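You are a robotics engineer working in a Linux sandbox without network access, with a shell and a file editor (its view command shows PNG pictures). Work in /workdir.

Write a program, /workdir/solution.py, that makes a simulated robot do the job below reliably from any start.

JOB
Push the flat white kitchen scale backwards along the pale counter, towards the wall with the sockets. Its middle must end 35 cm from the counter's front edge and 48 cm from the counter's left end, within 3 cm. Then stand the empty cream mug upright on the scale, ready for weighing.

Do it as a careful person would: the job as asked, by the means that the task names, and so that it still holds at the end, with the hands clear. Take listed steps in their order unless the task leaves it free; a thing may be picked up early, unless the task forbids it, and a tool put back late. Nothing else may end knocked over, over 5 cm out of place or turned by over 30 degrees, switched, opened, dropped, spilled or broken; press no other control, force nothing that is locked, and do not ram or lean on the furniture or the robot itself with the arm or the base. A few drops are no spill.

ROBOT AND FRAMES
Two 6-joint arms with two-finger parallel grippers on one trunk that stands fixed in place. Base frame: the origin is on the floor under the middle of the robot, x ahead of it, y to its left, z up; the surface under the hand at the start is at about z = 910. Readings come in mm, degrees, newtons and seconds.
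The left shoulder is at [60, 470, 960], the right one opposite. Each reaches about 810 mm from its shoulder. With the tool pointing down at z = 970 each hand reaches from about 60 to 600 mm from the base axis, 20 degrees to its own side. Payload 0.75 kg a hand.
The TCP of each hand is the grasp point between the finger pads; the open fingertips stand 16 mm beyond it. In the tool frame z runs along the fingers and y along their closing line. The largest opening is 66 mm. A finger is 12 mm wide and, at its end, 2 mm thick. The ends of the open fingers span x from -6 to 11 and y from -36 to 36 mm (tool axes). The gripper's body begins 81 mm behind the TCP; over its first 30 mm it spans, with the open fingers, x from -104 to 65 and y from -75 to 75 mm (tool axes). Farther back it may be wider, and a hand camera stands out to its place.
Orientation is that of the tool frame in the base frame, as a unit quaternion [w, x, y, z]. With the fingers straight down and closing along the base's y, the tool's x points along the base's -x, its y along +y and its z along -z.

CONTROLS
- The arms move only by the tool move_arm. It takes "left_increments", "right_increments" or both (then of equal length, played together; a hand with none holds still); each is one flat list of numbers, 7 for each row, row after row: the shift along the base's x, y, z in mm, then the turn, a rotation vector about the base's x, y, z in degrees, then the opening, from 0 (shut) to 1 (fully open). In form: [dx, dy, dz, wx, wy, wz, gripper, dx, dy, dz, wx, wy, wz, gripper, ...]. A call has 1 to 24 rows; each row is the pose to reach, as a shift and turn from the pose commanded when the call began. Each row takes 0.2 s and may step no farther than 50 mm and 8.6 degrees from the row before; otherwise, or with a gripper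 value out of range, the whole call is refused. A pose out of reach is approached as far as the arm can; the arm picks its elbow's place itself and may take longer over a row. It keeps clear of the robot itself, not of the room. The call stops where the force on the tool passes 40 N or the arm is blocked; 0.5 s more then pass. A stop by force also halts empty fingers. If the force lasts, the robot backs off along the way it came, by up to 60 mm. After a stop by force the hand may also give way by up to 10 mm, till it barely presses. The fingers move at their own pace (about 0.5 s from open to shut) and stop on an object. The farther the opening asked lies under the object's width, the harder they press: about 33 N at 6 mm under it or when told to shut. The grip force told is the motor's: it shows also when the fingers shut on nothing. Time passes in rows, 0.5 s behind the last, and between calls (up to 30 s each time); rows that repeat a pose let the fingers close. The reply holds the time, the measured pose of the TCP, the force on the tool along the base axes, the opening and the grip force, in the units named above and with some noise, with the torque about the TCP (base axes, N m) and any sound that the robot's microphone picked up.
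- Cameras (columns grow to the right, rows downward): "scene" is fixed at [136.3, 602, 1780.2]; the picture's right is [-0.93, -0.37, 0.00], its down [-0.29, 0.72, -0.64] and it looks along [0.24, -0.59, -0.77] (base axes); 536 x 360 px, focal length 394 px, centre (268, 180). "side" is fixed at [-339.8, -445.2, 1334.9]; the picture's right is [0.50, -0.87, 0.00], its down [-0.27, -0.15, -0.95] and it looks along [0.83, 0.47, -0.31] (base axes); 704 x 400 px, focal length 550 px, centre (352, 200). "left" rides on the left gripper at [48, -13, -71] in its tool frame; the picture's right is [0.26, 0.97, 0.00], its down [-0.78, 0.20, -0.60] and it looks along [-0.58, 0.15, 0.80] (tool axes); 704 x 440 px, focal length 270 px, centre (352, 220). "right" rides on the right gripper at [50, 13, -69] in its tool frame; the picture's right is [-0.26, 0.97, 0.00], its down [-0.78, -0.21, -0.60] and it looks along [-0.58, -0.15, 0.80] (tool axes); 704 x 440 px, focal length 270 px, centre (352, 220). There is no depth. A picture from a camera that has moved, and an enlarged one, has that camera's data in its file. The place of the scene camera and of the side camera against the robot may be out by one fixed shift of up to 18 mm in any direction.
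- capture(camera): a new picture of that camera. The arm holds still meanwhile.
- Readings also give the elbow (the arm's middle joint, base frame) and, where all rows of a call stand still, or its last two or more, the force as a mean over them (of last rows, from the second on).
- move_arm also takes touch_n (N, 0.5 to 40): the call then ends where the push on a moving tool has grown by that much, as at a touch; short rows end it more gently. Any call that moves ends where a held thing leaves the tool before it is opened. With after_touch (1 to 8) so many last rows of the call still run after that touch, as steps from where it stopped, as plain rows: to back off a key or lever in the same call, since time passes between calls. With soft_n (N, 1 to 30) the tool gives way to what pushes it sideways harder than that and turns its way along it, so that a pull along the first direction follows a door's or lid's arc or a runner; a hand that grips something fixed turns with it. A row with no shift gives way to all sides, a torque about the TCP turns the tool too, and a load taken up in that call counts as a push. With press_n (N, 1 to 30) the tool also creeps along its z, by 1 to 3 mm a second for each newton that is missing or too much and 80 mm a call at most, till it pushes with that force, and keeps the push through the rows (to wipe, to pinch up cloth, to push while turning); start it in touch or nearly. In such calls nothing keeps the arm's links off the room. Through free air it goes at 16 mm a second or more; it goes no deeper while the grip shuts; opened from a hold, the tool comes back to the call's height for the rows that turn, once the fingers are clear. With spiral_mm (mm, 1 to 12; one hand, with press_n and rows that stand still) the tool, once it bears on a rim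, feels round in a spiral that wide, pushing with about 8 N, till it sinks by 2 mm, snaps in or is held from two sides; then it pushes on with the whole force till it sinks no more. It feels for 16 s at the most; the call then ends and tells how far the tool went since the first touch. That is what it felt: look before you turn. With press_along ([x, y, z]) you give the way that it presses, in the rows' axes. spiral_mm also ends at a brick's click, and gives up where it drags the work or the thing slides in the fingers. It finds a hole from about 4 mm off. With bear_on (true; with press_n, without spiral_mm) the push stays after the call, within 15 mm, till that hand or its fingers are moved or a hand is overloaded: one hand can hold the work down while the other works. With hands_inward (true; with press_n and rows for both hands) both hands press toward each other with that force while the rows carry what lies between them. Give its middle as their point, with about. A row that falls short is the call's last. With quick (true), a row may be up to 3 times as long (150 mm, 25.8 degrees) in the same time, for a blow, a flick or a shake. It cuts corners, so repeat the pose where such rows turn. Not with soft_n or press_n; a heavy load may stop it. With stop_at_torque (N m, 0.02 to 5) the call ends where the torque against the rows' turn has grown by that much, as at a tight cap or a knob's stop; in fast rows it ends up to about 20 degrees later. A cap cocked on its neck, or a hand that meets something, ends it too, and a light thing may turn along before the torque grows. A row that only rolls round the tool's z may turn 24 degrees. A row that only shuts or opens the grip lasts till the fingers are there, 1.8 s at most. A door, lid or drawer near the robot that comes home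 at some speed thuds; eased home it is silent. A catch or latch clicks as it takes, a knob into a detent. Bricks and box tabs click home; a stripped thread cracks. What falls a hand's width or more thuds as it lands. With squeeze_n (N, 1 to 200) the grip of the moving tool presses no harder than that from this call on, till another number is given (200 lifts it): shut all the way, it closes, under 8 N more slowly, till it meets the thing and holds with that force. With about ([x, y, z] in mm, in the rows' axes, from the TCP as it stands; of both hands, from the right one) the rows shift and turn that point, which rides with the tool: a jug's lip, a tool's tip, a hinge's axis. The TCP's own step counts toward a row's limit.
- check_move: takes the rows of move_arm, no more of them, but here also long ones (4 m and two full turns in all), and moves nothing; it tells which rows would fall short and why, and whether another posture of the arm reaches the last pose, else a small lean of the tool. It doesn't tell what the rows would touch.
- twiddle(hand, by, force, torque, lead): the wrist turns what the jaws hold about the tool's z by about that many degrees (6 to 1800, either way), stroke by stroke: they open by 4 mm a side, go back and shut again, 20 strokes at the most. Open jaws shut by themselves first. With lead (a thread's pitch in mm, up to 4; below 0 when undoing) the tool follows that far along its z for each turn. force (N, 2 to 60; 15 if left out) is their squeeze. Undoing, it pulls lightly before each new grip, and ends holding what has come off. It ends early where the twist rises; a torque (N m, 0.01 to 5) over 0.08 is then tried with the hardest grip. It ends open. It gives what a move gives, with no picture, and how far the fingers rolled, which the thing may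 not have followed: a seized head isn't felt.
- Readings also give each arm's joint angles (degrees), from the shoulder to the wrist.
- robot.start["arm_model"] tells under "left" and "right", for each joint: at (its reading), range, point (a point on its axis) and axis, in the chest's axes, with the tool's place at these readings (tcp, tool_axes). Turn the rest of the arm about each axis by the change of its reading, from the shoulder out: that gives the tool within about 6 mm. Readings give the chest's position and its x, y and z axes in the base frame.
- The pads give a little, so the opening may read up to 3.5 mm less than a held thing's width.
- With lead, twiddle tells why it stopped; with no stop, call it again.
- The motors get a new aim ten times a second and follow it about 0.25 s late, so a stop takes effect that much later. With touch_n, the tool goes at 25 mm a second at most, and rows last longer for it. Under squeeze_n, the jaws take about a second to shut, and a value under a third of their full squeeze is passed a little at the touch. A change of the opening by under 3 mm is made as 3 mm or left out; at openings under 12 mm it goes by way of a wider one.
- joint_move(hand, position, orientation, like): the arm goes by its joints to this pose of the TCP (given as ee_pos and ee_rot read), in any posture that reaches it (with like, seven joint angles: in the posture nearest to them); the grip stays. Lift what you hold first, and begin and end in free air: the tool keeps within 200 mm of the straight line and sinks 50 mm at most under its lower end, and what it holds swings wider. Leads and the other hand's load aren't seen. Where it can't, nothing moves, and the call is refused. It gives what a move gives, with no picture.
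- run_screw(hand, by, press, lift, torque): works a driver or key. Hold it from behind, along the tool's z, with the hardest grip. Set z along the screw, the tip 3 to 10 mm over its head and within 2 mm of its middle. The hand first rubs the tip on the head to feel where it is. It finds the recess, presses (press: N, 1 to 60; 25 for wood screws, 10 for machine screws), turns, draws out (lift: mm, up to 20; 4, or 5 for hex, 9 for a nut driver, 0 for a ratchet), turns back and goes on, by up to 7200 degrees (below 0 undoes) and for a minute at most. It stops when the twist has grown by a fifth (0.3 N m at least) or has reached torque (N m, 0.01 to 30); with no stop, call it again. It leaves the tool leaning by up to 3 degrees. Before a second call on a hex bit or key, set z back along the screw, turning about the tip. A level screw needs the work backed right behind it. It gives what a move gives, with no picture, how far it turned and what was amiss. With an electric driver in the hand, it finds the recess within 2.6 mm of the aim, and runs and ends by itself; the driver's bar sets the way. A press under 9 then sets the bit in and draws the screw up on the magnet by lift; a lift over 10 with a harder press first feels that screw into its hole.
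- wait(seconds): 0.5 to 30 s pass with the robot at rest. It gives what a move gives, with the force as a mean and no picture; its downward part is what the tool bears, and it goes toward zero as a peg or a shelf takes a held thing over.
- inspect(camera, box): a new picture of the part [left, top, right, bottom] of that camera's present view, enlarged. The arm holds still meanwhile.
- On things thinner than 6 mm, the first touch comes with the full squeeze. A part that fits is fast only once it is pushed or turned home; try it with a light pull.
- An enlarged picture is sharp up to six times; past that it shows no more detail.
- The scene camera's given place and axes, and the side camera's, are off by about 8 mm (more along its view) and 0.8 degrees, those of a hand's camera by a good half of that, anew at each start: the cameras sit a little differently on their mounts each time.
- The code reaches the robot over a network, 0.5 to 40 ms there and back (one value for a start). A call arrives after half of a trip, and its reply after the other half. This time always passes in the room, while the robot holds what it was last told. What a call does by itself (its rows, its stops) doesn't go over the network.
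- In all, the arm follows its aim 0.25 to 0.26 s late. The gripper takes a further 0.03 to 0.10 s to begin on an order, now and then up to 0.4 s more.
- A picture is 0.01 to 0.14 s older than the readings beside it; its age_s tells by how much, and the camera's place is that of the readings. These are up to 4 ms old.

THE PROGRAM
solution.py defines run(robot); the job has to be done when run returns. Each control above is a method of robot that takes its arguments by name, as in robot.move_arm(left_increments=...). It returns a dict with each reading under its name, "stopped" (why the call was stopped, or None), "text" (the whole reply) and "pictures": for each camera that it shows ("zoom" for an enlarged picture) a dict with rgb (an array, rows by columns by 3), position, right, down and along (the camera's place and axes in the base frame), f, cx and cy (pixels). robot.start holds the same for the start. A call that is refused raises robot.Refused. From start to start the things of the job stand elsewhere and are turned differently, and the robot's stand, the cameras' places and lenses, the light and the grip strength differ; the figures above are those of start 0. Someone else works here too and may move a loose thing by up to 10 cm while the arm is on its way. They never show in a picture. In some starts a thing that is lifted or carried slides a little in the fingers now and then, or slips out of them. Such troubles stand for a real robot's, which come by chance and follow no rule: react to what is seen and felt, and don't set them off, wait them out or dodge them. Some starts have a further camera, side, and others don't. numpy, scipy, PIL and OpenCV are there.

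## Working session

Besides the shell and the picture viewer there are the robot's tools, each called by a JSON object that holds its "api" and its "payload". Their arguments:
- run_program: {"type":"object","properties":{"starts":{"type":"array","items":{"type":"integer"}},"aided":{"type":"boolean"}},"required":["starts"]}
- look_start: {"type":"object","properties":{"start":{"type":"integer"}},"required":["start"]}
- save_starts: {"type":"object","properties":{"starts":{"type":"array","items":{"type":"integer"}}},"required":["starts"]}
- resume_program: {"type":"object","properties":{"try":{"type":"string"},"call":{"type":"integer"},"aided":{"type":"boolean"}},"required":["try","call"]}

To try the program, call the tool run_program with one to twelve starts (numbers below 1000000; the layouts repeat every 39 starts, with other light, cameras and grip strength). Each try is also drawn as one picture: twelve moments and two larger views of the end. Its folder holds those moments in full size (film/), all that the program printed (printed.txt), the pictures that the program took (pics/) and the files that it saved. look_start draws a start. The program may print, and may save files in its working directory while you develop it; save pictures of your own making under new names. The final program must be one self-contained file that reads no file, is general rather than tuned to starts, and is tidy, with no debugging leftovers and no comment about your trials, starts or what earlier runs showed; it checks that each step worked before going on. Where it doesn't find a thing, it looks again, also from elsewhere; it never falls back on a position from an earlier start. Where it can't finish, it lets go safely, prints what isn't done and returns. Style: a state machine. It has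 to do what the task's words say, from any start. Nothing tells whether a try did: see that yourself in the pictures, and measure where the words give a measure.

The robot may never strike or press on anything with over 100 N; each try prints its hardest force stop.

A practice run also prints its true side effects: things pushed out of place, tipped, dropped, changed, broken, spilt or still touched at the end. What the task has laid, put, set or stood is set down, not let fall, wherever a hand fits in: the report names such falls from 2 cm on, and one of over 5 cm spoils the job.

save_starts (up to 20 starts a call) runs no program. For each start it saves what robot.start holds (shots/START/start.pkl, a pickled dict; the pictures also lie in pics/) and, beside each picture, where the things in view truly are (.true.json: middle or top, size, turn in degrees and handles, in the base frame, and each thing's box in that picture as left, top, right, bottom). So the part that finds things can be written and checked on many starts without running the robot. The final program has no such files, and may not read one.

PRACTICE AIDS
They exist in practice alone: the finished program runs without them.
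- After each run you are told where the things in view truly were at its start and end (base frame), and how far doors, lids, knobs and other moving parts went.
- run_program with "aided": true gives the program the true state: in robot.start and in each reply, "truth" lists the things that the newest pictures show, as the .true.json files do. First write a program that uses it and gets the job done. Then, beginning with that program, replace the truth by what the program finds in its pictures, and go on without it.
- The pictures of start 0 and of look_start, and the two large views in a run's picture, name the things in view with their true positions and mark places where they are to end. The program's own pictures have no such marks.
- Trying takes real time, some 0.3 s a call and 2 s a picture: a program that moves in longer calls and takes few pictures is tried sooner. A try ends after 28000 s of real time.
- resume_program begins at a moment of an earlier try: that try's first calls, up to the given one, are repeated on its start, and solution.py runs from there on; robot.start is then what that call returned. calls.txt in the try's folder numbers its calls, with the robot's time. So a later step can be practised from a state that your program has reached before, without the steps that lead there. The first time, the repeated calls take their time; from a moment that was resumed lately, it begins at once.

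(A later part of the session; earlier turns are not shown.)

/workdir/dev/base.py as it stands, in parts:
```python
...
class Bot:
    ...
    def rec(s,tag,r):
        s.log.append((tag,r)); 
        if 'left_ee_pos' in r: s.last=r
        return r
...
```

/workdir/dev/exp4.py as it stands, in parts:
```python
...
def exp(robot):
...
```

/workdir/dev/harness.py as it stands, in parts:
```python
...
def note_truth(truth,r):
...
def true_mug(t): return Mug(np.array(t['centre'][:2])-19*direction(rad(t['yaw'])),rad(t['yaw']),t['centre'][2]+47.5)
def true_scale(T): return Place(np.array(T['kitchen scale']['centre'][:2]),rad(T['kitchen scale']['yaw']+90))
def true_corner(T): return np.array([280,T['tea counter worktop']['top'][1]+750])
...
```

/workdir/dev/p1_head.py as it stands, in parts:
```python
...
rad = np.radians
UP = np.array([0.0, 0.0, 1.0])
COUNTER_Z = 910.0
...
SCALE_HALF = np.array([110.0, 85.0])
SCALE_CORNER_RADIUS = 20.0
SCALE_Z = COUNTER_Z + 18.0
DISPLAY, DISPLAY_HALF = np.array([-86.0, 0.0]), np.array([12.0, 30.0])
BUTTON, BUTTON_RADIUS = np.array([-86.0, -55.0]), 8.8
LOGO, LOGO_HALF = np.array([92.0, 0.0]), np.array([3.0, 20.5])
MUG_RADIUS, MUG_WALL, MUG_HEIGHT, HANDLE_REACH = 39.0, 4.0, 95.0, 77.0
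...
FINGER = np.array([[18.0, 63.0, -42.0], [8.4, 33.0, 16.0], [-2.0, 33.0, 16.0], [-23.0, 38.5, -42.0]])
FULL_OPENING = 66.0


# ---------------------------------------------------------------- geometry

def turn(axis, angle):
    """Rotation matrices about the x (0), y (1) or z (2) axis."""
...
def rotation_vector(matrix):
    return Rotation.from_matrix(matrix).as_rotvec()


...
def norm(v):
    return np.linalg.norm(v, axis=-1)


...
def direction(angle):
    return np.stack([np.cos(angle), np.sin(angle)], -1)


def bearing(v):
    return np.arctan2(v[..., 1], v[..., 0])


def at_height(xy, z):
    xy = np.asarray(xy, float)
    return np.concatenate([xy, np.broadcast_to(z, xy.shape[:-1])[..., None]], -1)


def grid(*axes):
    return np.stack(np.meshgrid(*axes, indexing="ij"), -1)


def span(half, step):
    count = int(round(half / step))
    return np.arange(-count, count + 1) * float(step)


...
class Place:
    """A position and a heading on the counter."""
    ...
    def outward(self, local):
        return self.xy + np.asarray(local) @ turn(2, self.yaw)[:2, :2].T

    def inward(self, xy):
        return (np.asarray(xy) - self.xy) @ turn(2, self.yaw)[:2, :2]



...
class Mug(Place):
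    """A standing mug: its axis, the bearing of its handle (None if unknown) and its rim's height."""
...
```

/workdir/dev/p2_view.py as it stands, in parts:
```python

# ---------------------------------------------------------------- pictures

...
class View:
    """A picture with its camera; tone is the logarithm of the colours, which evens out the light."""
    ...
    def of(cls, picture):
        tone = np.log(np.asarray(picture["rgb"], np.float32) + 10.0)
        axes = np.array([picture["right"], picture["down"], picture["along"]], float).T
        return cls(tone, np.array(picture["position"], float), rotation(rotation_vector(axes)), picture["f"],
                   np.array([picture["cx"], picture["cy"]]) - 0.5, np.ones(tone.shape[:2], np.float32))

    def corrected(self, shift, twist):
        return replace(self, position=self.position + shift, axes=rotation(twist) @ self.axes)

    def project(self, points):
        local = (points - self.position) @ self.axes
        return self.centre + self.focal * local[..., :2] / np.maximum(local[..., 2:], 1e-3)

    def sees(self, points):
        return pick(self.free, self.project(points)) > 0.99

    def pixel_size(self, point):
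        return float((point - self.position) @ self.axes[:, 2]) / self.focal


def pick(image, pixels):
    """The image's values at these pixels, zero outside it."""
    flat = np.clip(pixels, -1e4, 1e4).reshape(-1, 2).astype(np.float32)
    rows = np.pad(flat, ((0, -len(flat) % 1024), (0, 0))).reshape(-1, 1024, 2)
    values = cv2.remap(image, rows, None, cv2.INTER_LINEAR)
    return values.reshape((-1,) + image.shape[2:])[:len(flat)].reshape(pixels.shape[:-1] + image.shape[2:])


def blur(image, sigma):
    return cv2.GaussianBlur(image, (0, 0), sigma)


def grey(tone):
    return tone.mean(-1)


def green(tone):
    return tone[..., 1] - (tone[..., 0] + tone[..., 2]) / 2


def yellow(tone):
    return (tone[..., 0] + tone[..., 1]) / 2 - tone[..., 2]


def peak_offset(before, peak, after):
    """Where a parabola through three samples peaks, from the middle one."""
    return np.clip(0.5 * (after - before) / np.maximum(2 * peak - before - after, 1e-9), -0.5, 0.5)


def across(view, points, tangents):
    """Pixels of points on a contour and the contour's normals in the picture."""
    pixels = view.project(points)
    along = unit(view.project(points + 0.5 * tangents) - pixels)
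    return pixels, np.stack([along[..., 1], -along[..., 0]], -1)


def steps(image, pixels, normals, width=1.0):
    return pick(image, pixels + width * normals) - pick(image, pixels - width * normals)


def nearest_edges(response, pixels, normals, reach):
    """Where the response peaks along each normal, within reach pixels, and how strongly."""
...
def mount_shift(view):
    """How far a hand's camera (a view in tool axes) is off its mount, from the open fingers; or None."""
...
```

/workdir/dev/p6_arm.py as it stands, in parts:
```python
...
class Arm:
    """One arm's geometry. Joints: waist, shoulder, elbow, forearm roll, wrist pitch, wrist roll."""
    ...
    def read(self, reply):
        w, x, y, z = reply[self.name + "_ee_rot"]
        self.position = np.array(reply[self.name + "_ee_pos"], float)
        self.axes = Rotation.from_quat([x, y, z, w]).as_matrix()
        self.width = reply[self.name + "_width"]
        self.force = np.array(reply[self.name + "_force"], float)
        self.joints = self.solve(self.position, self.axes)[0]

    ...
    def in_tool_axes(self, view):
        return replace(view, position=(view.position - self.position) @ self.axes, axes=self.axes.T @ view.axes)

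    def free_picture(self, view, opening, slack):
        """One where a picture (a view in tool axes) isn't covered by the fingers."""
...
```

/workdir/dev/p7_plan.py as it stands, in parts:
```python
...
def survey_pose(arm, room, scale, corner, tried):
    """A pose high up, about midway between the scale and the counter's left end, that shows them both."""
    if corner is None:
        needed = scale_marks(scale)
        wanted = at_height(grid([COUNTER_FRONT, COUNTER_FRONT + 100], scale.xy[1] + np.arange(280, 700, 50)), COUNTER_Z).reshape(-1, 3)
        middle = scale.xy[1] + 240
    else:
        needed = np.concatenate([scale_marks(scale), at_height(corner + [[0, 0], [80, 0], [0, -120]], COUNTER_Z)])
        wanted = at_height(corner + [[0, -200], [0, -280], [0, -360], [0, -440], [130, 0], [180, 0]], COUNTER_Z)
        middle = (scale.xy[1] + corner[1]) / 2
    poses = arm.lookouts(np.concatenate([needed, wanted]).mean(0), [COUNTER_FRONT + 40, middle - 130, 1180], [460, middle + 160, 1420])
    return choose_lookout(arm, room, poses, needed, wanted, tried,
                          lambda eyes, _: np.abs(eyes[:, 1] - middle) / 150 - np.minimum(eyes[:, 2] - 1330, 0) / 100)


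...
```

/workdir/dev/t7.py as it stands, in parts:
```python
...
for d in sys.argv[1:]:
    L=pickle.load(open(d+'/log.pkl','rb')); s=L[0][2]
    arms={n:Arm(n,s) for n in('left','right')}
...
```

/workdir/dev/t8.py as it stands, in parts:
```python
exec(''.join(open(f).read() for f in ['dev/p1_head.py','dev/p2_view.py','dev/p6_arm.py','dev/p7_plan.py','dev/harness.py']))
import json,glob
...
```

```bash
cd /workdir; cat > dev/data.py <<'E'
import pickle,glob,json,sys,time
sys.path.insert(0,'dev')
exec(''.join(open(f).read() for f in sorted(glob.glob('dev/p[1-7]_*.py'))+['dev/harness.py']))
def hand_views(d,tags=None):
    L=pickle.load(open(d+'/log.pkl','rb')); s=L[0][2]
    arms={n:Arm(n,s) for n in('left','right')}
    for a in arms.values():
        a.mount_shift=mount_shift(a.camera)
    truth={}; tag=None
    for name,k,r in L:
        if name=='mark': tag=k['tag']
        if 'left_ee_pos' in r:
            for a in arms.values(): a.read(r)
        note_truth(truth,r)
        if name=='capture' and k['camera'] in arms:
            a=arms[k['camera']]; p=r['pictures'][a.name]; v=View.of(p)
            if a.mount_shift is None and a.width>64: a.mount_shift=mount_shift(a.in_tool_axes(v))
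            if tags is not None and tag not in tags: continue
            v=v.corrected(a.axes@(a.mount_shift if a.mount_shift is not None else np.zeros(3)),np.zeros(3))
            v.free=a.free_picture(a.in_tool_axes(v),a.width,3 if a.mount_shift is not None else 20)
            yield tag,a,v,np.ascontiguousarray(p['rgb']).copy(),dict(truth)
def draw(im,v,P,c,closed=False):
    u=v.project(P); cv2.polylines(im,[np.clip(u*16,-1e6,1e6).astype(np.int32)],closed,c,1,cv2.LINE_AA,4)
def label(im,t): cv2.putText(im,t,(4,22),0,0.7,(255,255,0),2); return im
def sheet(ims,cols,f=1.0,out='v/a.png'):
    ims=list(ims)
    while len(ims)%cols: ims.append(ims[0]*0)
    im=np.vstack([np.hstack(ims[i:i+cols]) for i in range(0,len(ims),cols)])[...,::-1]
    cv2.imwrite(out,cv2.resize(im,None,fx=f,fy=f,interpolation=cv2.INTER_AREA))
E
cat > dev/p3_scale.py <<'E'


# ---------------------------------------------------------------- finding the scale

def scale_outline(count=48, margin=0.0):
    ring = direction((np.arange(count) + 0.5) * 2 * np.pi / count)
    return np.sign(ring) * (SCALE_HALF - SCALE_CORNER_RADIUS) + (SCALE_CORNER_RADIUS + margin) * ring


def scale_print(local, softness):
    """How dark and how green the scale's top is at these points of it."""
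    def box(middle, half):
        return np.prod(1 / (1 + np.exp(np.clip((np.abs(local - middle) - half) / softness, -30, 30))), -1)

    def disc(middle, radius):
        return 1 / (1 + np.exp(np.clip((norm(local - middle) - radius) / softness, -30, 30)))

    display, digits = box(DISPLAY, DISPLAY_HALF), box(DISPLAY, [7.0, 15.0])
    dark = (0.35 * display + 0.4 * digits + 1.2 * disc(BUTTON, BUTTON_RADIUS) - 0.5 * disc(BUTTON, 3.5)
            + 0.35 * box(LOGO, LOGO_HALF))
    return dark.astype(np.float32), display.astype(np.float32)


def correlate(image, template):
    return cv2.matchTemplate(np.ascontiguousarray(image, np.float32), template, cv2.TM_CCOEFF_NORMED)


def scale_candidates(view, around, reach):
    """Likely places of the scale with their scores, by its green display with the dark button beside it."""
    step, middle = 2.5, DISPLAY + [0.0, -17.0]
    smooth = blur(view.tone, 0.7)
    cells = around + grid(span(reach[0], step), span(reach[1], step))
    pixels = view.project(at_height(cells, SCALE_Z))
    free = (pick(view.free, pixels) > 0.99).astype(np.float32)
    greenness = green(pick(smooth, pixels)) * free
    greenness = free * (blur(greenness, 3) / (blur(free, 3) + 1e-3) - blur(greenness, 16) / (blur(free, 16) + 1e-3))
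    peaks = np.argwhere((greenness == cv2.dilate(greenness, np.ones((15, 15)))) & (greenness > 0.005))
    dark, display = scale_print(middle + grid(span(17.5, step), span(55, step)), 1.0)
    window = middle + grid(span(17.5 + 10, step), span(55 + 25, step)) - DISPLAY
    yaws = rad(np.arange(-180, 180, 6))
    found = []
    for peak in sorted(map(tuple, peaks), key=lambda p: -greenness[p])[:25]:
        points = cells[peak] + np.einsum("kij,abj->kabi", turn(2, yaws)[:, :2, :2], window)
        tones = pick(smooth, view.project(at_height(points, SCALE_Z)))
        scores = np.array([correlate(-grey(t), dark) + correlate(green(t), display) for t in tones]) / 2
        k, i, j = np.unravel_index(np.argmax(scores), scores.shape)
        offset = (np.array([i, j]) - (np.array(scores.shape[1:]) - 1) / 2) * step
        found.append((scores[k, i, j], Place(Place(cells[peak], yaws[k]).outward(offset - DISPLAY), yaws[k])))
    return sorted(found, key=lambda f: -f[0])


# Marks on the scale's top: middle, height, half size of the patch round it, blur for matching.
SCALE_MARKS = {"left end": (DISPLAY + [0, 28], SCALE_Z, (17, 9), 1.0),
               "right end": (DISPLAY - [0, 26], SCALE_Z, (17, 7.5), 1.0),
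               "button": (BUTTON, SCALE_Z + 1.8, (13, 13), 1.0),
               "logo": (LOGO, SCALE_Z, (9, 30), 2.0)}


def mark_point(scale, name):
    return at_height(scale.outward(SCALE_MARKS[name][0]), SCALE_MARKS[name][1])


def match_mark(view, scale, name, reach):
    """The pixel at which one of the scale's marks lies, within reach mm of its expected place; or None."""
    middle, height, half, smoothing = SCALE_MARKS[name]
    step, size = 0.5, view.pixel_size(mark_point(scale, name))
    window = middle + grid(span(half[0] + reach, step), span(half[1] + reach, step))
    pixels = view.project(at_height(scale.outward(window), height))
    dark, _ = scale_print(middle + grid(span(half[0], step), span(half[1], step)), max(0.35, 0.55 * size))
    scores = correlate(blur(-grey(pick(view.tone, pixels)), smoothing), dark)
    covered = (pick(view.free, pixels) < 0.99).astype(np.float32)
    scores[cv2.matchTemplate(covered, np.ones_like(dark), cv2.TM_CCORR) > 0.5] = -1
    i, j = np.unravel_index(np.argmax(scores), scores.shape)
    if not (0 < i < len(scores) - 1 and 0 < j < len(scores[0]) - 1 and scores[i, j] > 0.6):
        return None
    cell = np.array([i + peak_offset(*scores[i - 1:i + 2, j]), j + peak_offset(*scores[i, j - 1:j + 2])])
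    return view.project(at_height(scale.outward(middle + (cell - (np.array(scores.shape) - 1) / 2) * step), height))


def mark_errors(view, scale, marks):
    noise = 0.2 + 0.1 / abs(view.pixel_size(at_height(scale.xy, SCALE_Z)))
    return np.concatenate([view.project(mark_point(scale, name)) - pixel for name, pixel in marks.items()]) / noise


def fit_scale(view, scale):
    """Refines the scale's place and the camera's height and tilt together.

    Gives the corrected view, the place and the pixels of the marks that were found; or None."""
    def unpack(p):
        return view.corrected(p[3] * UP, [p[4], p[5], 0.0]), Place(p[:2], p[2])

    p = np.array([*scale.xy, scale.yaw, 0.0, 0.0, 0.0])
    for reaches in ((9, 9, 9, 0), (3, 3, 3, 22), (2, 2, 2, 3)):
        marks = {name: match_mark(*unpack(p), name, reach) for name, reach in zip(SCALE_MARKS, reaches) if reach}
        marks = {name: pixel for name, pixel in marks.items() if pixel is not None}
        if len(marks) < 2:
            return None
        fit = least_squares(lambda p: np.concatenate([mark_errors(*unpack(p), marks), p[3:] / CAMERA_SLACK]),
                            p, x_scale=[1, 1, 0.01, 1, 0.01, 0.01])
        p = fit.x
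    return (*unpack(p), marks) if len(marks) > 2 and fit.cost < 15 else None


def find_scale(view, around, reach):
    """The best fit of the scale in a hand's picture, or None."""
    fits = [fit_scale(view, place) for score, place in scale_candidates(view, around, reach)[:3] if score > 0.4]
    return max(filter(None, fits), key=lambda fit: len(fit[2]), default=None)
E
cat > dev/p4_corner.py <<'E'


# ---------------------------------------------------------------- finding the counter's corner

def edge_contrast(smooth, pixels, normals):
    """The change of colour across a contour; soft shading counts for little."""
    return steps(smooth, pixels, normals, 1.6) - 0.15 * steps(smooth, pixels, normals, 6.0)


def edge_map(view, smooth, frame, xs, ys, axis):
    """For points of the counter's plane: how surely an edge along one of the frame's axes passes there,
    and whether the point is in sight."""
    pixels, normals = across(view, at_height(frame.outward(grid(xs, ys)), COUNTER_Z), turn(2, frame.yaw)[:, axis])
    seen = (pick(view.free, pixels + 6 * normals) > 0.99) & (pick(view.free, pixels - 6 * normals) > 0.99)
    change = cv2.blur(edge_contrast(smooth, pixels, normals) * seen[..., None], (1, 5) if axis == 0 else (5, 1))
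    return np.clip((norm(change) - 0.025) / 0.05, 0, 1) * seen, seen


def share(sure, seen, axis, least):
    return sure.sum(axis) / np.maximum(seen.sum(axis), least)


def find_front(view, smooth, scale):
    """A point and the heading of the counter's front edge: the first long edge in front of the scale."""
    xs, ys, yaws = np.arange(-500.0, -20.0, 2.0), np.arange(-150.0, 400.0, 5.0), rad(span(10, 0.5))
    lines = np.array([share(*edge_map(view, smooth, Place(scale.xy, yaw), xs, ys, 1), 1, 40) for yaw in yaws])
    strong = np.flatnonzero(lines.max(0) > max(0.6, 0.75 * lines.max()))
    if not len(strong):
        return None
    near = slice(max(strong[-1] - 9, 0), strong[-1] + 1)
    k, i = np.unravel_index(np.argmax(blur(lines, 1.0)[:, near]), lines[:, near].shape)
    return Place(Place(scale.xy, yaws[k]).outward([xs[near][i], 0.0]), yaws[k])


def find_corner(view, smooth, front):
    """Where the front edge ends on the left and another edge runs back from it; or None."""
    ys = np.arange(150.0, 900.0, 2.0)
    sure, seen = edge_map(view, smooth, front, span(8, 2), ys, 1)
    runs, known = sure.max(0) * seen.all(0), seen.all(0)
    before = np.array([share(runs[max(j - 45, 0):j], known[max(j - 45, 0):j], 0, 20) for j in range(len(ys))])
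    after = np.array([share(runs[j + 5:j + 35], known[j + 5:j + 35], 0, 15) for j in range(len(ys))])
    ends = share(*edge_map(view, smooth, front, np.arange(15.0, 200.0, 5.0), ys, 0), 0, 16)
    score = blur((ends + 0.5 * before - 0.3 * after)[None], 1.0)[0]
    DBG.append(np.round(score.max(),2))
    return Place(front.outward([0.0, ys[np.argmax(score)]]), front.yaw) if score.max() > 0.85 else None


def measure_counter(view, scale, marks, tilt):
    """Fits the scale, the counter's two edges and the camera together; the robot faces the counter squarely.

    tilt is what the view has been corrected by already. Gives the view, the scale and the corner; or None."""
    view = view.without(at_height(scale.outward(scale_outline(margin=8)), [[COUNTER_Z], [SCALE_Z]]))
    smooth = blur(view.tone, 0.8)
    front = find_front(view, smooth, scale)
    corner = front and find_corner(view, smooth, front)
    if corner is None:
        return None
    local = np.concatenate([grid([0.0], -np.arange(15.0, 700.0, 8.0))[0], grid(np.arange(20.0, 260.0, 5.0), [0.0])[:, 0]])
    on_front = local[:, 0] == 0
    tangents = np.where(on_front[:, None], [0.0, 1.0, 0.0], [1.0, 0.0, 0.0])

    def unpack(p):
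        return view.corrected(p[5] * UP, [p[6], p[7], 0.0]).corrected(0.0, p[8] * UP), Place(p[:2], p[2]), p[3:5]

    def errors(p):
        seen, place, xy = unpack(p)
        misses = weight * ((seen.project(at_height(xy + local, COUNTER_Z)) - edges) * normals).sum(1)
        return np.concatenate([0.5 * np.arctan(misses), mark_errors(seen, place, marks), (p[5:8] + tilt) / CAMERA_SLACK])

    squared = Place(view.position[:2], corner.yaw)
    p = np.array([*squared.xy + squared.inward(scale.xy), scale.yaw - corner.yaw,
                  *squared.xy + squared.inward(corner.xy), 0.0, 0.0, 0.0, -corner.yaw])
    for reach in (4, 2):
        pixels, normals = across(unpack(p)[0], at_height(p[3:5] + local, COUNTER_Z), tangents)
        edges, strength = nearest_edges(lambda q, n: norm(edge_contrast(smooth, q, n)), pixels, normals, reach)
        weight = np.clip((strength - 0.03) / 0.06, 0, 1) * (pick(view.free, pixels + 5 * normals) * pick(view.free, pixels - 5 * normals) > 0.99)
        fit = least_squares(errors, p, x_scale=[1, 1, 0.01, 1, 1, 1, 0.01, 0.01, 0.01])
        p = fit.x
    good = (weight > 0.3) & (np.abs(fit.fun[:len(local)]) < 0.4)
    cov=np.linalg.inv(fit.jac.T@fit.jac); J=np.zeros((2,9)); J[:,:2]=np.eye(2); J[:,3:5]=-np.eye(2)
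    DBG.append((int(good[on_front].sum()),int(good[~on_front].sum()),np.sqrt(np.diag(J@cov@J.T)),(p[5:]+np.append(tilt,0))*[1,57.3,57.3,57.3]))
    return unpack(p) if good[on_front].sum() > 20 and good[~on_front].sum() > 8 else None
DBG=[]
E
python3 - <<'E'
s=open('/workdir/dev/p1_head.py').read()
s=s.replace("FULL_OPENING = 66.0\n","FULL_OPENING = 66.0\n\n# How far a hand's camera may be from its reading: in height, and tilted about x and y.\nCAMERA_SLACK = np.array([5.0, rad(3), rad(3)])\n")
s=s.replace('''    xy = np.asarray(xy, float)
    return np.concatenate([xy, np.broadcast_to(z, xy.shape[:-1])[..., None]], -1)''','''    xy = np.asarray(xy, float)
    return np.stack(np.broadcast_arrays(xy[..., 0], xy[..., 1], z), -1)''')
open('/workdir/dev/p1_head.py','w').write(s)
s=open('/workdir/dev/p2_view.py').read()
s=s.replace('''    def pixel_size(''','''    def without(self, points):
        """The view with what lies within these points left out."""
        outline = cv2.convexHull(np.clip(self.project(points.reshape(-1, 3)), -2e4, 2e4).astype(np.int32))
        return replace(self, free=cv2.fillConvexPoly(self.free.copy(), outline, 0))

    def pixel_size(''')
open('/workdir/dev/p2_view.py','w').write(s)
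E
cat > dev/t4.py <<'E'
exec(open('dev/data.py').read())
ims=[]
for d in sys.argv[1:]:
    for i,(tag,a,v,im,T) in enumerate(hand_views(d,['survey'])):
        if a.name!='left': continue
        S0=true_scale(T); co=true_corner(T); DBG.clear()
        out=f'{d[5:]} {i} eye{np.round(v.position-[0,S0.xy[1],0])} '; t=time.time()
        f=find_scale(v,S0.xy,(200,200)); r=None
        if f:
            v2,S,m=f
            tilt=np.array([v2.position[2]-v.position[2],*rotation_vector(v2.axes@v.axes.T)[:2]])
            r=measure_counter(v2,S,m,tilt); out+=f'n{len(m)} '
        else: out+='NO SCALE'
        if r:
            v2,S,C=r; out+=f'S{S.xy-S0.xy} {np.degrees(S.yaw):.1f} rel{S.xy-C-(S0.xy-co)} '
            draw(im,v2,at_height(S.outward(scale_outline()),SCALE_Z),(255,0,0),True); draw(im,v2,at_height(C+np.array([[0,-600],[0,0],[300,0]]),COUNTER_Z),(0,255,0))
        print(out,*[x for y in DBG for x in (y if isinstance(y,tuple) else [y])],round(time.time()-t,1))
        if not r or len(m)<4: ims.append(label(im,f'{d[5:]} {i}'))
sheet(ims[:12],3,.7)
E
python3 dev/t4.py runs/005* runs/008*
```

```text
005_start1 0 eye[ 320.  223. 1299.] NO SCALE 0.8
005_start1 1 eye[ 377.  135. 1244.] NO SCALE 0.5
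005_start14 0 eye[ 266.  100. 1362.] n3 S[ 1.9 10. ] 0.3 rel[10.8 -8.5]  1.13 55 38 [ 0.9 12.8] [ 0.2  2.2 -1.1  2.4] 0.8
005_start14 1 eye[ 318.  245. 1374.] n4 S[-4.8  3.9] 0.8 rel[11.1 -3.1]  1.27 60 46 [0.9 4.1] [-0.5  2.3  0.8  1.8] 0.8
005_start6 0 eye[ 395.  388. 1355.] n4 S[  4.6 -15.6] 0.1 rel[10.9 -1.3]  1.06 71 34 [1.1 2.3] [ 4.1 -3.2  1.3  1. ] 1.0
005_start6 1 eye[ 228.  325. 1381.] n4 S[ 8.8 -9.2] 0.5 rel[19.5  3. ]  1.36 70 35 [0.9 3.2] [ 1. -3.  2.  1.] 1.1
008_start12 0 eye[ 329.  358. 1370.] n4 S[  0.2 -10.1] 0.3 rel[10.9 -3.4]  1.36 59 44 [1.2 2.8] [ 5.8 -2.7  2.  -1.1] 1.0
008_start12 1 eye[ 452.  427. 1319.] n4  1.0 19 12 [2.7 2.1] [ 5.5 -3.9  1.9 -8. ] 1.4
008_start12 2 eye[ 331.  354. 1344.] n4 S[  0.4 -13.7] 0.1 rel[11.  -2.4]  1.3 59 47 [1.2 2.8] [ 7.4 -3.1  2.1 -0.6] 0.9
008_start15 0 eye[ 333.  384. 1373.] NO SCALE 0.5
008_start15 1 eye[ 456.  439. 1325.] NO SCALE 0.7
008_start15 2 eye[ 341.  371. 1374.] NO SCALE 0.7
008_start17 0 eye[ 367.  234. 1390.] n4 S[ 6.3 -8.3] -0.2 rel[10.5  3.1]  1.23 61 36 [1.3 4.1] [-4.8 -2.5  1.9  3.3] 0.6
008_start17 1 eye[ 445.  360. 1417.] n4 S[11.2 -8.8] -0.5 rel[10.3 -1.3]  1.2 53 44 [1.6 2.6] [-1.8 -2.3  1.9  2.3] 1.0
008_start17 2 eye[ 323.  376. 1300.] n4 S[-0.2 -5.8] -0.1 rel[11.9  0.2]  1.28 71 42 [1.2 2.5] [ 0.7 -2.1  3.   1.4] 0.9
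008_start19 0 eye[ 322.  362. 1375.] n4 S[  7.5 -11. ] -0.1 rel[11.4 -0.8]  1.2 69 41 [0.9 3.5] [ 4.8 -2.1 -0.5 -1.4] 1.0
008_start19 1 eye[ 412.  470. 1324.] n4 S[  3.5 -17.2] 0.6 rel[10.9 -2.5]  1.0 75 36 [1.2 2.3] [ 6.1 -3.6 -0.9  0.3] 0.8
008_start19 2 eye[ 316.  439. 1421.] n4 S[  8.8 -13. ] 0.1 rel[11.4 -1.9]  1.42 76 48 [0.9 2.6] [ 4.6 -2.3 -1.  -1.5] 1.1
008_start2 0 eye[ 364.  227. 1387.] n4 S[-61.7  -1.1] 3.6 rel[11.3  2.7]  1.38 66 24 [0.8 2.4] [-6.2  1.4  9.   0.2] 1.1
008_start2 1 eye[ 443.  198. 1270.] n4  0.72 0.9
008_start2 2 eye[ 448.  347. 1356.] n4 S[-9.1 -3.2] 0.3 rel[10.6 -3.8]  0.92 74 40 [0.9 1.5] [ 3.6  1.1  2.  -2.2] 1.0
008_start4 0 eye[ 360.  246. 1365.] n3 S[ -6.7 -13.9] 1.4 rel[11.9  5. ]  1.13 63 35 [1.  4.1] [ 2.6 -4.1  2.3  5.1] 0.6
008_start4 1 eye[ 312.  363. 1434.] n4 S[22.4 -8.8] -1.4 rel[12.4  0.1]  1.38 86 35 [0.9 2.2] [-5.4 -2.4  0.7  4.4] 1.0
008_start4 2 eye[ 445.  370. 1351.] n4 S[ 0.9 -4.2] 0.6 rel[12.3 -3.1]  1.29 63 44 [1.2 1.9] [0.5 0.6 3.7 4.8] 0.8
008_start7 0 eye[ 321.  245. 1318.] n3 S[ -7.1 -11.6] 2.4 rel[11.  51.5]  1.12 73 13 [0.7 5.6] [ 0.2 -1.  -0.2 -2.8] 0.8
008_start7 1 eye[ 372.  347. 1363.] n4 S[ 7.7 -5.4] -0.2 rel[-81.8  -0.9]  1.39 27 48 [1.8 3.2] [ 3.  -0.3 -3.1 -2.7] 1.0
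008_start7 2 eye[ 407.  451. 1263.] n4 S[ 4.4 -5.8] 0.4 rel[10.9 -2.2]  1.24 68 22 [0.9 2.4] [ 3.9  0.1 -2.6 -2.1] 1.0
008_start8 0 eye[ 347.  262. 1395.] n4 S[ 0.5 -9.3] 0.1 rel[11.  -0.6]  1.39 31 45 [1.3 2.2] [ 7.1 -2.1  0.6 -1.2] 0.8
008_start8 1 eye[ 328.  129. 1318.] n4 S[ 1.  -6.6] 0.0 rel[11.5 -1.6]  1.32 49 25 [0.8 5.4] [ 7.7 -1.8  1.1 -0.7] 0.9
008_start8 2 eye[ 454.  228. 1302.] n4  0.7 1.0
```

View /workdir/v/a.png

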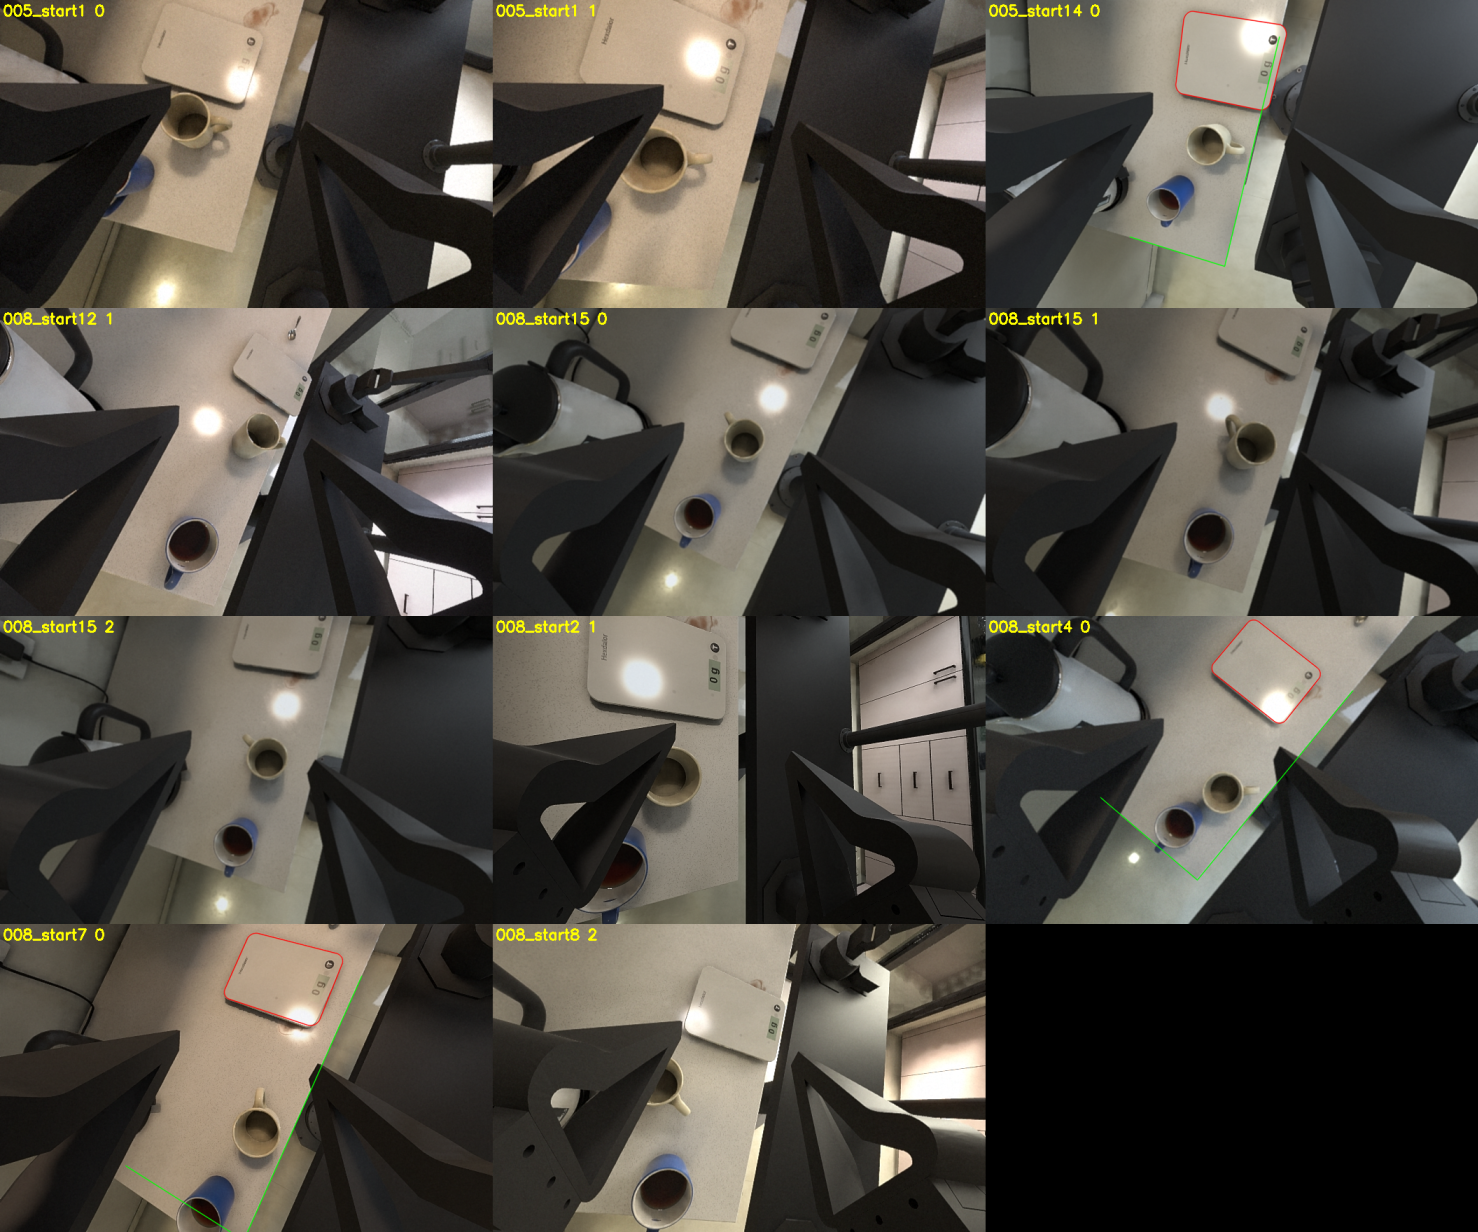

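```bash
cd /workdir; cat > dev/p5_mug.py <<'E'


# ---------------------------------------------------------------- finding the mugs

RING = direction(np.arange(48) * 2 * np.pi / 48)


def rim_candidates(view, around, reach, height):
    """Middles of circles as wide as a mug's rim at this height, the roundest first."""
    step = 1.5
    cells = around + grid(span(reach[0] + 45, step), span(reach[1] + 45, step))
    pixels = view.project(at_height(cells, height))
    free = cv2.erode((pick(view.free, pixels) > 0.99).astype(np.float32), np.ones((5, 5)))
    dx, dy = np.gradient(blur(pick(view.tone, pixels), 1.0), axis=(0, 1))
    weight = free / ((dx ** 2 + dy ** 2).sum(-1) + 0.02 ** 2)
    offsets = grid(span(45, step), span(45, step))
    band = np.exp(-0.5 * ((norm(offsets) - MUG_RADIUS + MUG_WALL / 2) / 2.5) ** 2)
    band, twice = band / band.sum(), 2 * bearing(offsets)
    score = (cv2.filter2D((dx ** 2 - dy ** 2).sum(-1) * weight, -1, band * np.cos(twice))
             + cv2.filter2D((2 * dx * dy).sum(-1) * weight, -1, band * np.sin(twice)))
    score /= np.maximum(cv2.filter2D(free, -1, band), 0.6)
    peaks = np.argwhere((score == cv2.dilate(score, np.ones((15, 15)))) & (score > 0.15))
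    return sorted(((score[tuple(p)], cells[tuple(p)]) for p in peaks), key=lambda c: -c[0])[:8]


def mug_body(mug):
    return at_height(mug.xy + (MUG_RADIUS + 2) * RING, [[mug.rim], [mug.rim - MUG_HEIGHT]])


def mug_colours(view, mug):
    """How much more yellow than the counter the mug is inside, and how much less outside."""
    def tints(points):
        return yellow(pick(view.tone, view.project(points)))[view.sees(points)]

    around = tints(at_height(mug.xy + np.concatenate([r * RING for r in (70, 100, 130, 160)]), COUNTER_Z))
    inside = tints(at_height(mug.xy + np.concatenate([r * RING for r in (24, 28, 32)]), mug.rim))
    outside = tints(at_height(mug.xy + MUG_RADIUS * RING, [[mug.rim - 4], [mug.rim - 25], [mug.rim - 50]]))
    if min(len(around), len(inside), len(outside)) < 20:
        return 0.0, 0.0
    return np.percentile(inside, 25) - np.median(around), np.median(around) - np.percentile(outside, 8)
E
cat > dev/t9.py <<'E'
exec(open('dev/data.py').read())
ims=[]
for d in sys.argv[1:]:
    for i,(tag,a,v,im,T) in enumerate(hand_views(d,['survey','mug','hover'])):
        M=true_mug(T['cream']); B=true_mug(T['blue']); t=time.time()
        c=rim_candidates(v,np.array([430,50.]),(190,420),1005); out=f'{d[5:]} {tag[0]}{i} '
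        for s,xy in c[:4]:
            k='C' if norm(xy-M.xy)<35 else 'B' if norm(xy-B.xy)<35 else '-'
            out+=f' {k}{s:.2f}'+'(%.2f %.2f)'%mug_colours(v,Mug(xy))
            draw(im,v,at_height(xy+39*RING,1005),{'C':(0,255,0),'B':(0,255,255),'-':(255,0,0)}[k],True)
        print(out,round(time.time()-t,1))
        if tag!='survey': ims.append(label(im,f'{d[5:]} {i}'))
sheet(ims[:16],4,.55)
E
python3 dev/t9.py runs/005* runs/008* runs/006*
```

```text
005_start1 s0  C0.77(0.18 -0.05) -0.57(0.03 -0.03) B0.49(-0.41 0.30) -0.41(-0.10 0.22) 0.1
005_start1 s1  C0.80(0.20 -0.04) -0.46(-0.08 0.05) C0.43(-0.03 0.04) -0.35(-0.11 0.10) 0.1
005_start1 m2  C0.77(0.18 -0.03) -0.44(-0.02 0.07) -0.41(0.01 0.01) -0.39(-0.03 0.06) 0.1
005_start1 s3  -0.67(-0.04 0.71) -0.41(-0.11 0.11) -0.38(-0.61 0.75) -0.38(-0.00 0.01) 0.1
005_start1 m4  C0.78(0.15 -0.01) -0.48(-0.15 0.15) -0.43(-0.07 0.10) -0.37(-0.00 0.04) 0.1
005_start14 s0  C0.80(0.14 0.00) B0.72(-0.03 0.86) -0.66(-0.09 0.09) -0.59(-0.66 0.69) 0.1
005_start14 s1  C0.85(0.12 -0.02) B0.84(0.04 0.51) B0.73(-0.42 0.05) -0.68(-0.10 0.10) 0.1
005_start14 m2  C0.85(0.17 0.00) -0.49(-0.09 0.13) -0.47(-0.01 0.10) -0.42(-0.12 0.14) 0.1
005_start14 s3  C0.71(0.12 -0.01) B0.65(-0.04 0.94) -0.45(-0.14 0.00) -0.44(-0.91 0.94) 0.1
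005_start14 m4  C0.73(0.08 0.02) -0.45(-0.13 0.02) -0.38(-0.01 0.01) -0.37(-0.04 0.10) 0.1
005_start6 s0  B0.76(0.08 0.25) C0.67(0.19 -0.02) -0.53(-0.06 0.05) -0.42(0.12 0.01) 0.1
005_start6 s1  B0.81(0.00 0.55) C0.70(0.18 -0.01) B0.67(-0.44 0.21) -0.51(-0.09 0.09) 0.1
005_start6 m2  C0.64(0.18 0.00) -0.52(-0.02 0.02) -0.40(-0.09 0.09) -0.39(-0.02 0.09) 0.1
005_start6 s3  -0.67(-0.03 0.72) C0.54(0.13 -0.00) -0.51(-0.81 0.71) -0.47(-0.74 0.61) 0.1
005_start6 m4  C0.50(0.10 0.01) -0.42(-0.75 0.10) -0.35(-0.01 0.02) -0.34(-0.00 0.02) 0.1
008_start12 s0  C0.79(0.13 0.03) B0.78(-0.01 0.48) -0.50(0.05 0.01) -0.39(-0.07 0.14) 0.1
008_start12 s1  B0.84(0.04 0.21) -0.56(-0.02 0.06) C0.56(0.12 0.01) -0.43(-0.07 0.11) 0.1
008_start12 s2  B0.82(0.00 0.45) C0.75(0.14 0.00) -0.36(-0.07 0.05) -0.30(-0.05 0.08) 0.1
008_start12 m3  C0.80(0.13 -0.04) -0.39(-0.10 0.09) -0.33(-0.00 0.01) -0.32(-0.09 0.11) 0.1
008_start15 s0  C0.84(0.15 -0.01) -0.79(-0.08 0.12) -0.73(-0.39 0.07) -0.70(-0.01 0.50) 0.1
008_start15 s1  B0.87(0.02 0.23) -0.83(0.17 -0.04) -0.50(-0.08 0.08) C0.43(-0.01 0.08) 0.1
008_start15 s2  C0.88(0.16 -0.04) -0.77(-0.09 0.11) -0.71(-0.40 0.07) -0.70(-0.02 0.54) 0.1
008_start15 m3  C0.86(0.16 -0.06) -0.73(-0.06 0.66) -0.68(-0.53 0.08) -0.55(-0.03 0.03) 0.1
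008_start17 s0  B0.72(0.03 0.60) B0.69(-0.53 0.14) -0.63(-0.08 0.04) C0.47(0.17 -0.06) 0.1
008_start17 s1  B0.78(0.09 0.15) -0.76(-0.13 0.15) -0.53(-0.10 0.09) -0.52(-0.02 0.02) 0.1
008_start17 s2  B0.82(0.02 0.56) C0.71(0.20 -0.04) B0.65(-0.44 0.16) -0.44(-0.08 0.09) 0.1
008_start17 m3  C0.79(0.17 -0.08) B0.69(-0.00 0.89) -0.46(-0.85 0.90) -0.40(0.00 0.03) 0.1
008_start19 s0  C0.78(0.17 -0.04) B0.73(-0.28 0.02) B0.72(0.02 0.34) -0.54(-0.06 0.08) 0.1
008_start19 s1  B0.79(0.06 0.15) C0.67(0.19 -0.02) -0.40(0.10 0.01) -0.38(-0.05 0.05) 0.1
008_start19 s2  C0.80(0.19 -0.03) B0.77(0.03 0.28) -0.48(-0.05 0.07) -0.47(-0.01 0.02) 0.1
008_start19 m3  C0.80(0.17 -0.06) B0.75(0.00 0.45) B0.70(-0.34 0.04) -0.40(-0.06 0.02) 0.1
008_start2 s0  -0.84(-0.15 0.15) C0.83(0.18 -0.06) B0.77(0.02 0.41) B0.72(-0.30 0.06) 0.1
008_start2 s1  C0.86(0.19 -0.11) -0.63(-0.05 0.09) B0.61(0.01 0.33) B0.51(-0.21 0.13) 0.1
008_start2 s2  C0.85(0.19 -0.07) -0.54(-0.02 0.02) B0.43(0.12 0.17) -0.42(0.02 0.02) 0.1
008_start2 m3  C0.84(0.17 -0.09) B0.80(0.04 0.39) -0.72(-0.09 0.13) -0.37(0.02 0.04) 0.1
008_start4 s0  C0.84(0.17 -0.05) B0.79(0.01 0.45) -0.55(-0.09 0.02) B0.52(-0.29 0.18) 0.1
008_start4 s1  C0.82(0.12 0.02) B0.82(0.06 0.28) -0.70(-0.08 0.09) -0.53(-0.01 0.10) 0.1
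008_start4 s2  C0.84(0.14 0.03) -0.81(-0.07 0.09) B0.79(0.06 0.15) -0.41(0.01 0.12) 0.1
008_start4 m3  C0.86(0.13 -0.05) B0.74(-0.03 0.46) -0.41(-0.13 0.13) -0.33(-0.14 0.16) 0.1
008_start7 s0  C0.82(0.17 0.01) B0.72(-0.04 0.78) -0.62(-0.59 0.52) -0.46(-0.07 0.08) 0.1
008_start7 s1  C0.83(0.18 -0.06) B0.78(0.03 0.45) -0.73(-0.19 0.17) B0.72(-0.36 0.04) 0.1
008_start7 s2  B0.89(0.04 0.24) C0.82(0.20 -0.00) -0.55(-0.07 0.07) -0.50(0.01 0.01) 0.1
008_start7 m3  C0.81(0.15 -0.06) B0.71(-0.03 0.64) -0.66(-0.49 0.09) -0.48(-0.09 0.13) 0.1
008_start8 s0  C0.83(0.17 -0.03) B0.80(0.04 0.50) -0.72(-0.06 0.07) -0.32(-0.01 0.01) 0.1
008_start8 s1  B0.71(0.02 0.83) -0.55(-0.04 0.05) -0.54(-0.73 0.72) -0.50(-0.04 0.04) 0.1
008_start8 s2  B0.83(0.04 0.51) B0.71(-0.32 0.05) C0.51(0.19 -0.10) -0.42(0.02 0.05) 0.1
008_start8 m3  B0.83(0.01 0.65) C0.83(0.17 -0.06) B0.64(-0.49 0.09) -0.51(-0.02 0.03) 0.1
006_start0 h0  C0.80(0.10 -0.05) -0.52(0.00 0.02) -0.35(0.09 -0.01) -0.35(0.08 -0.04) 0.1
006_start14 h0  C0.82(0.01 0.08) -0.49(-0.02 0.09) -0.46(-0.01 0.05) -0.44(0.01 0.03) 0.1
```

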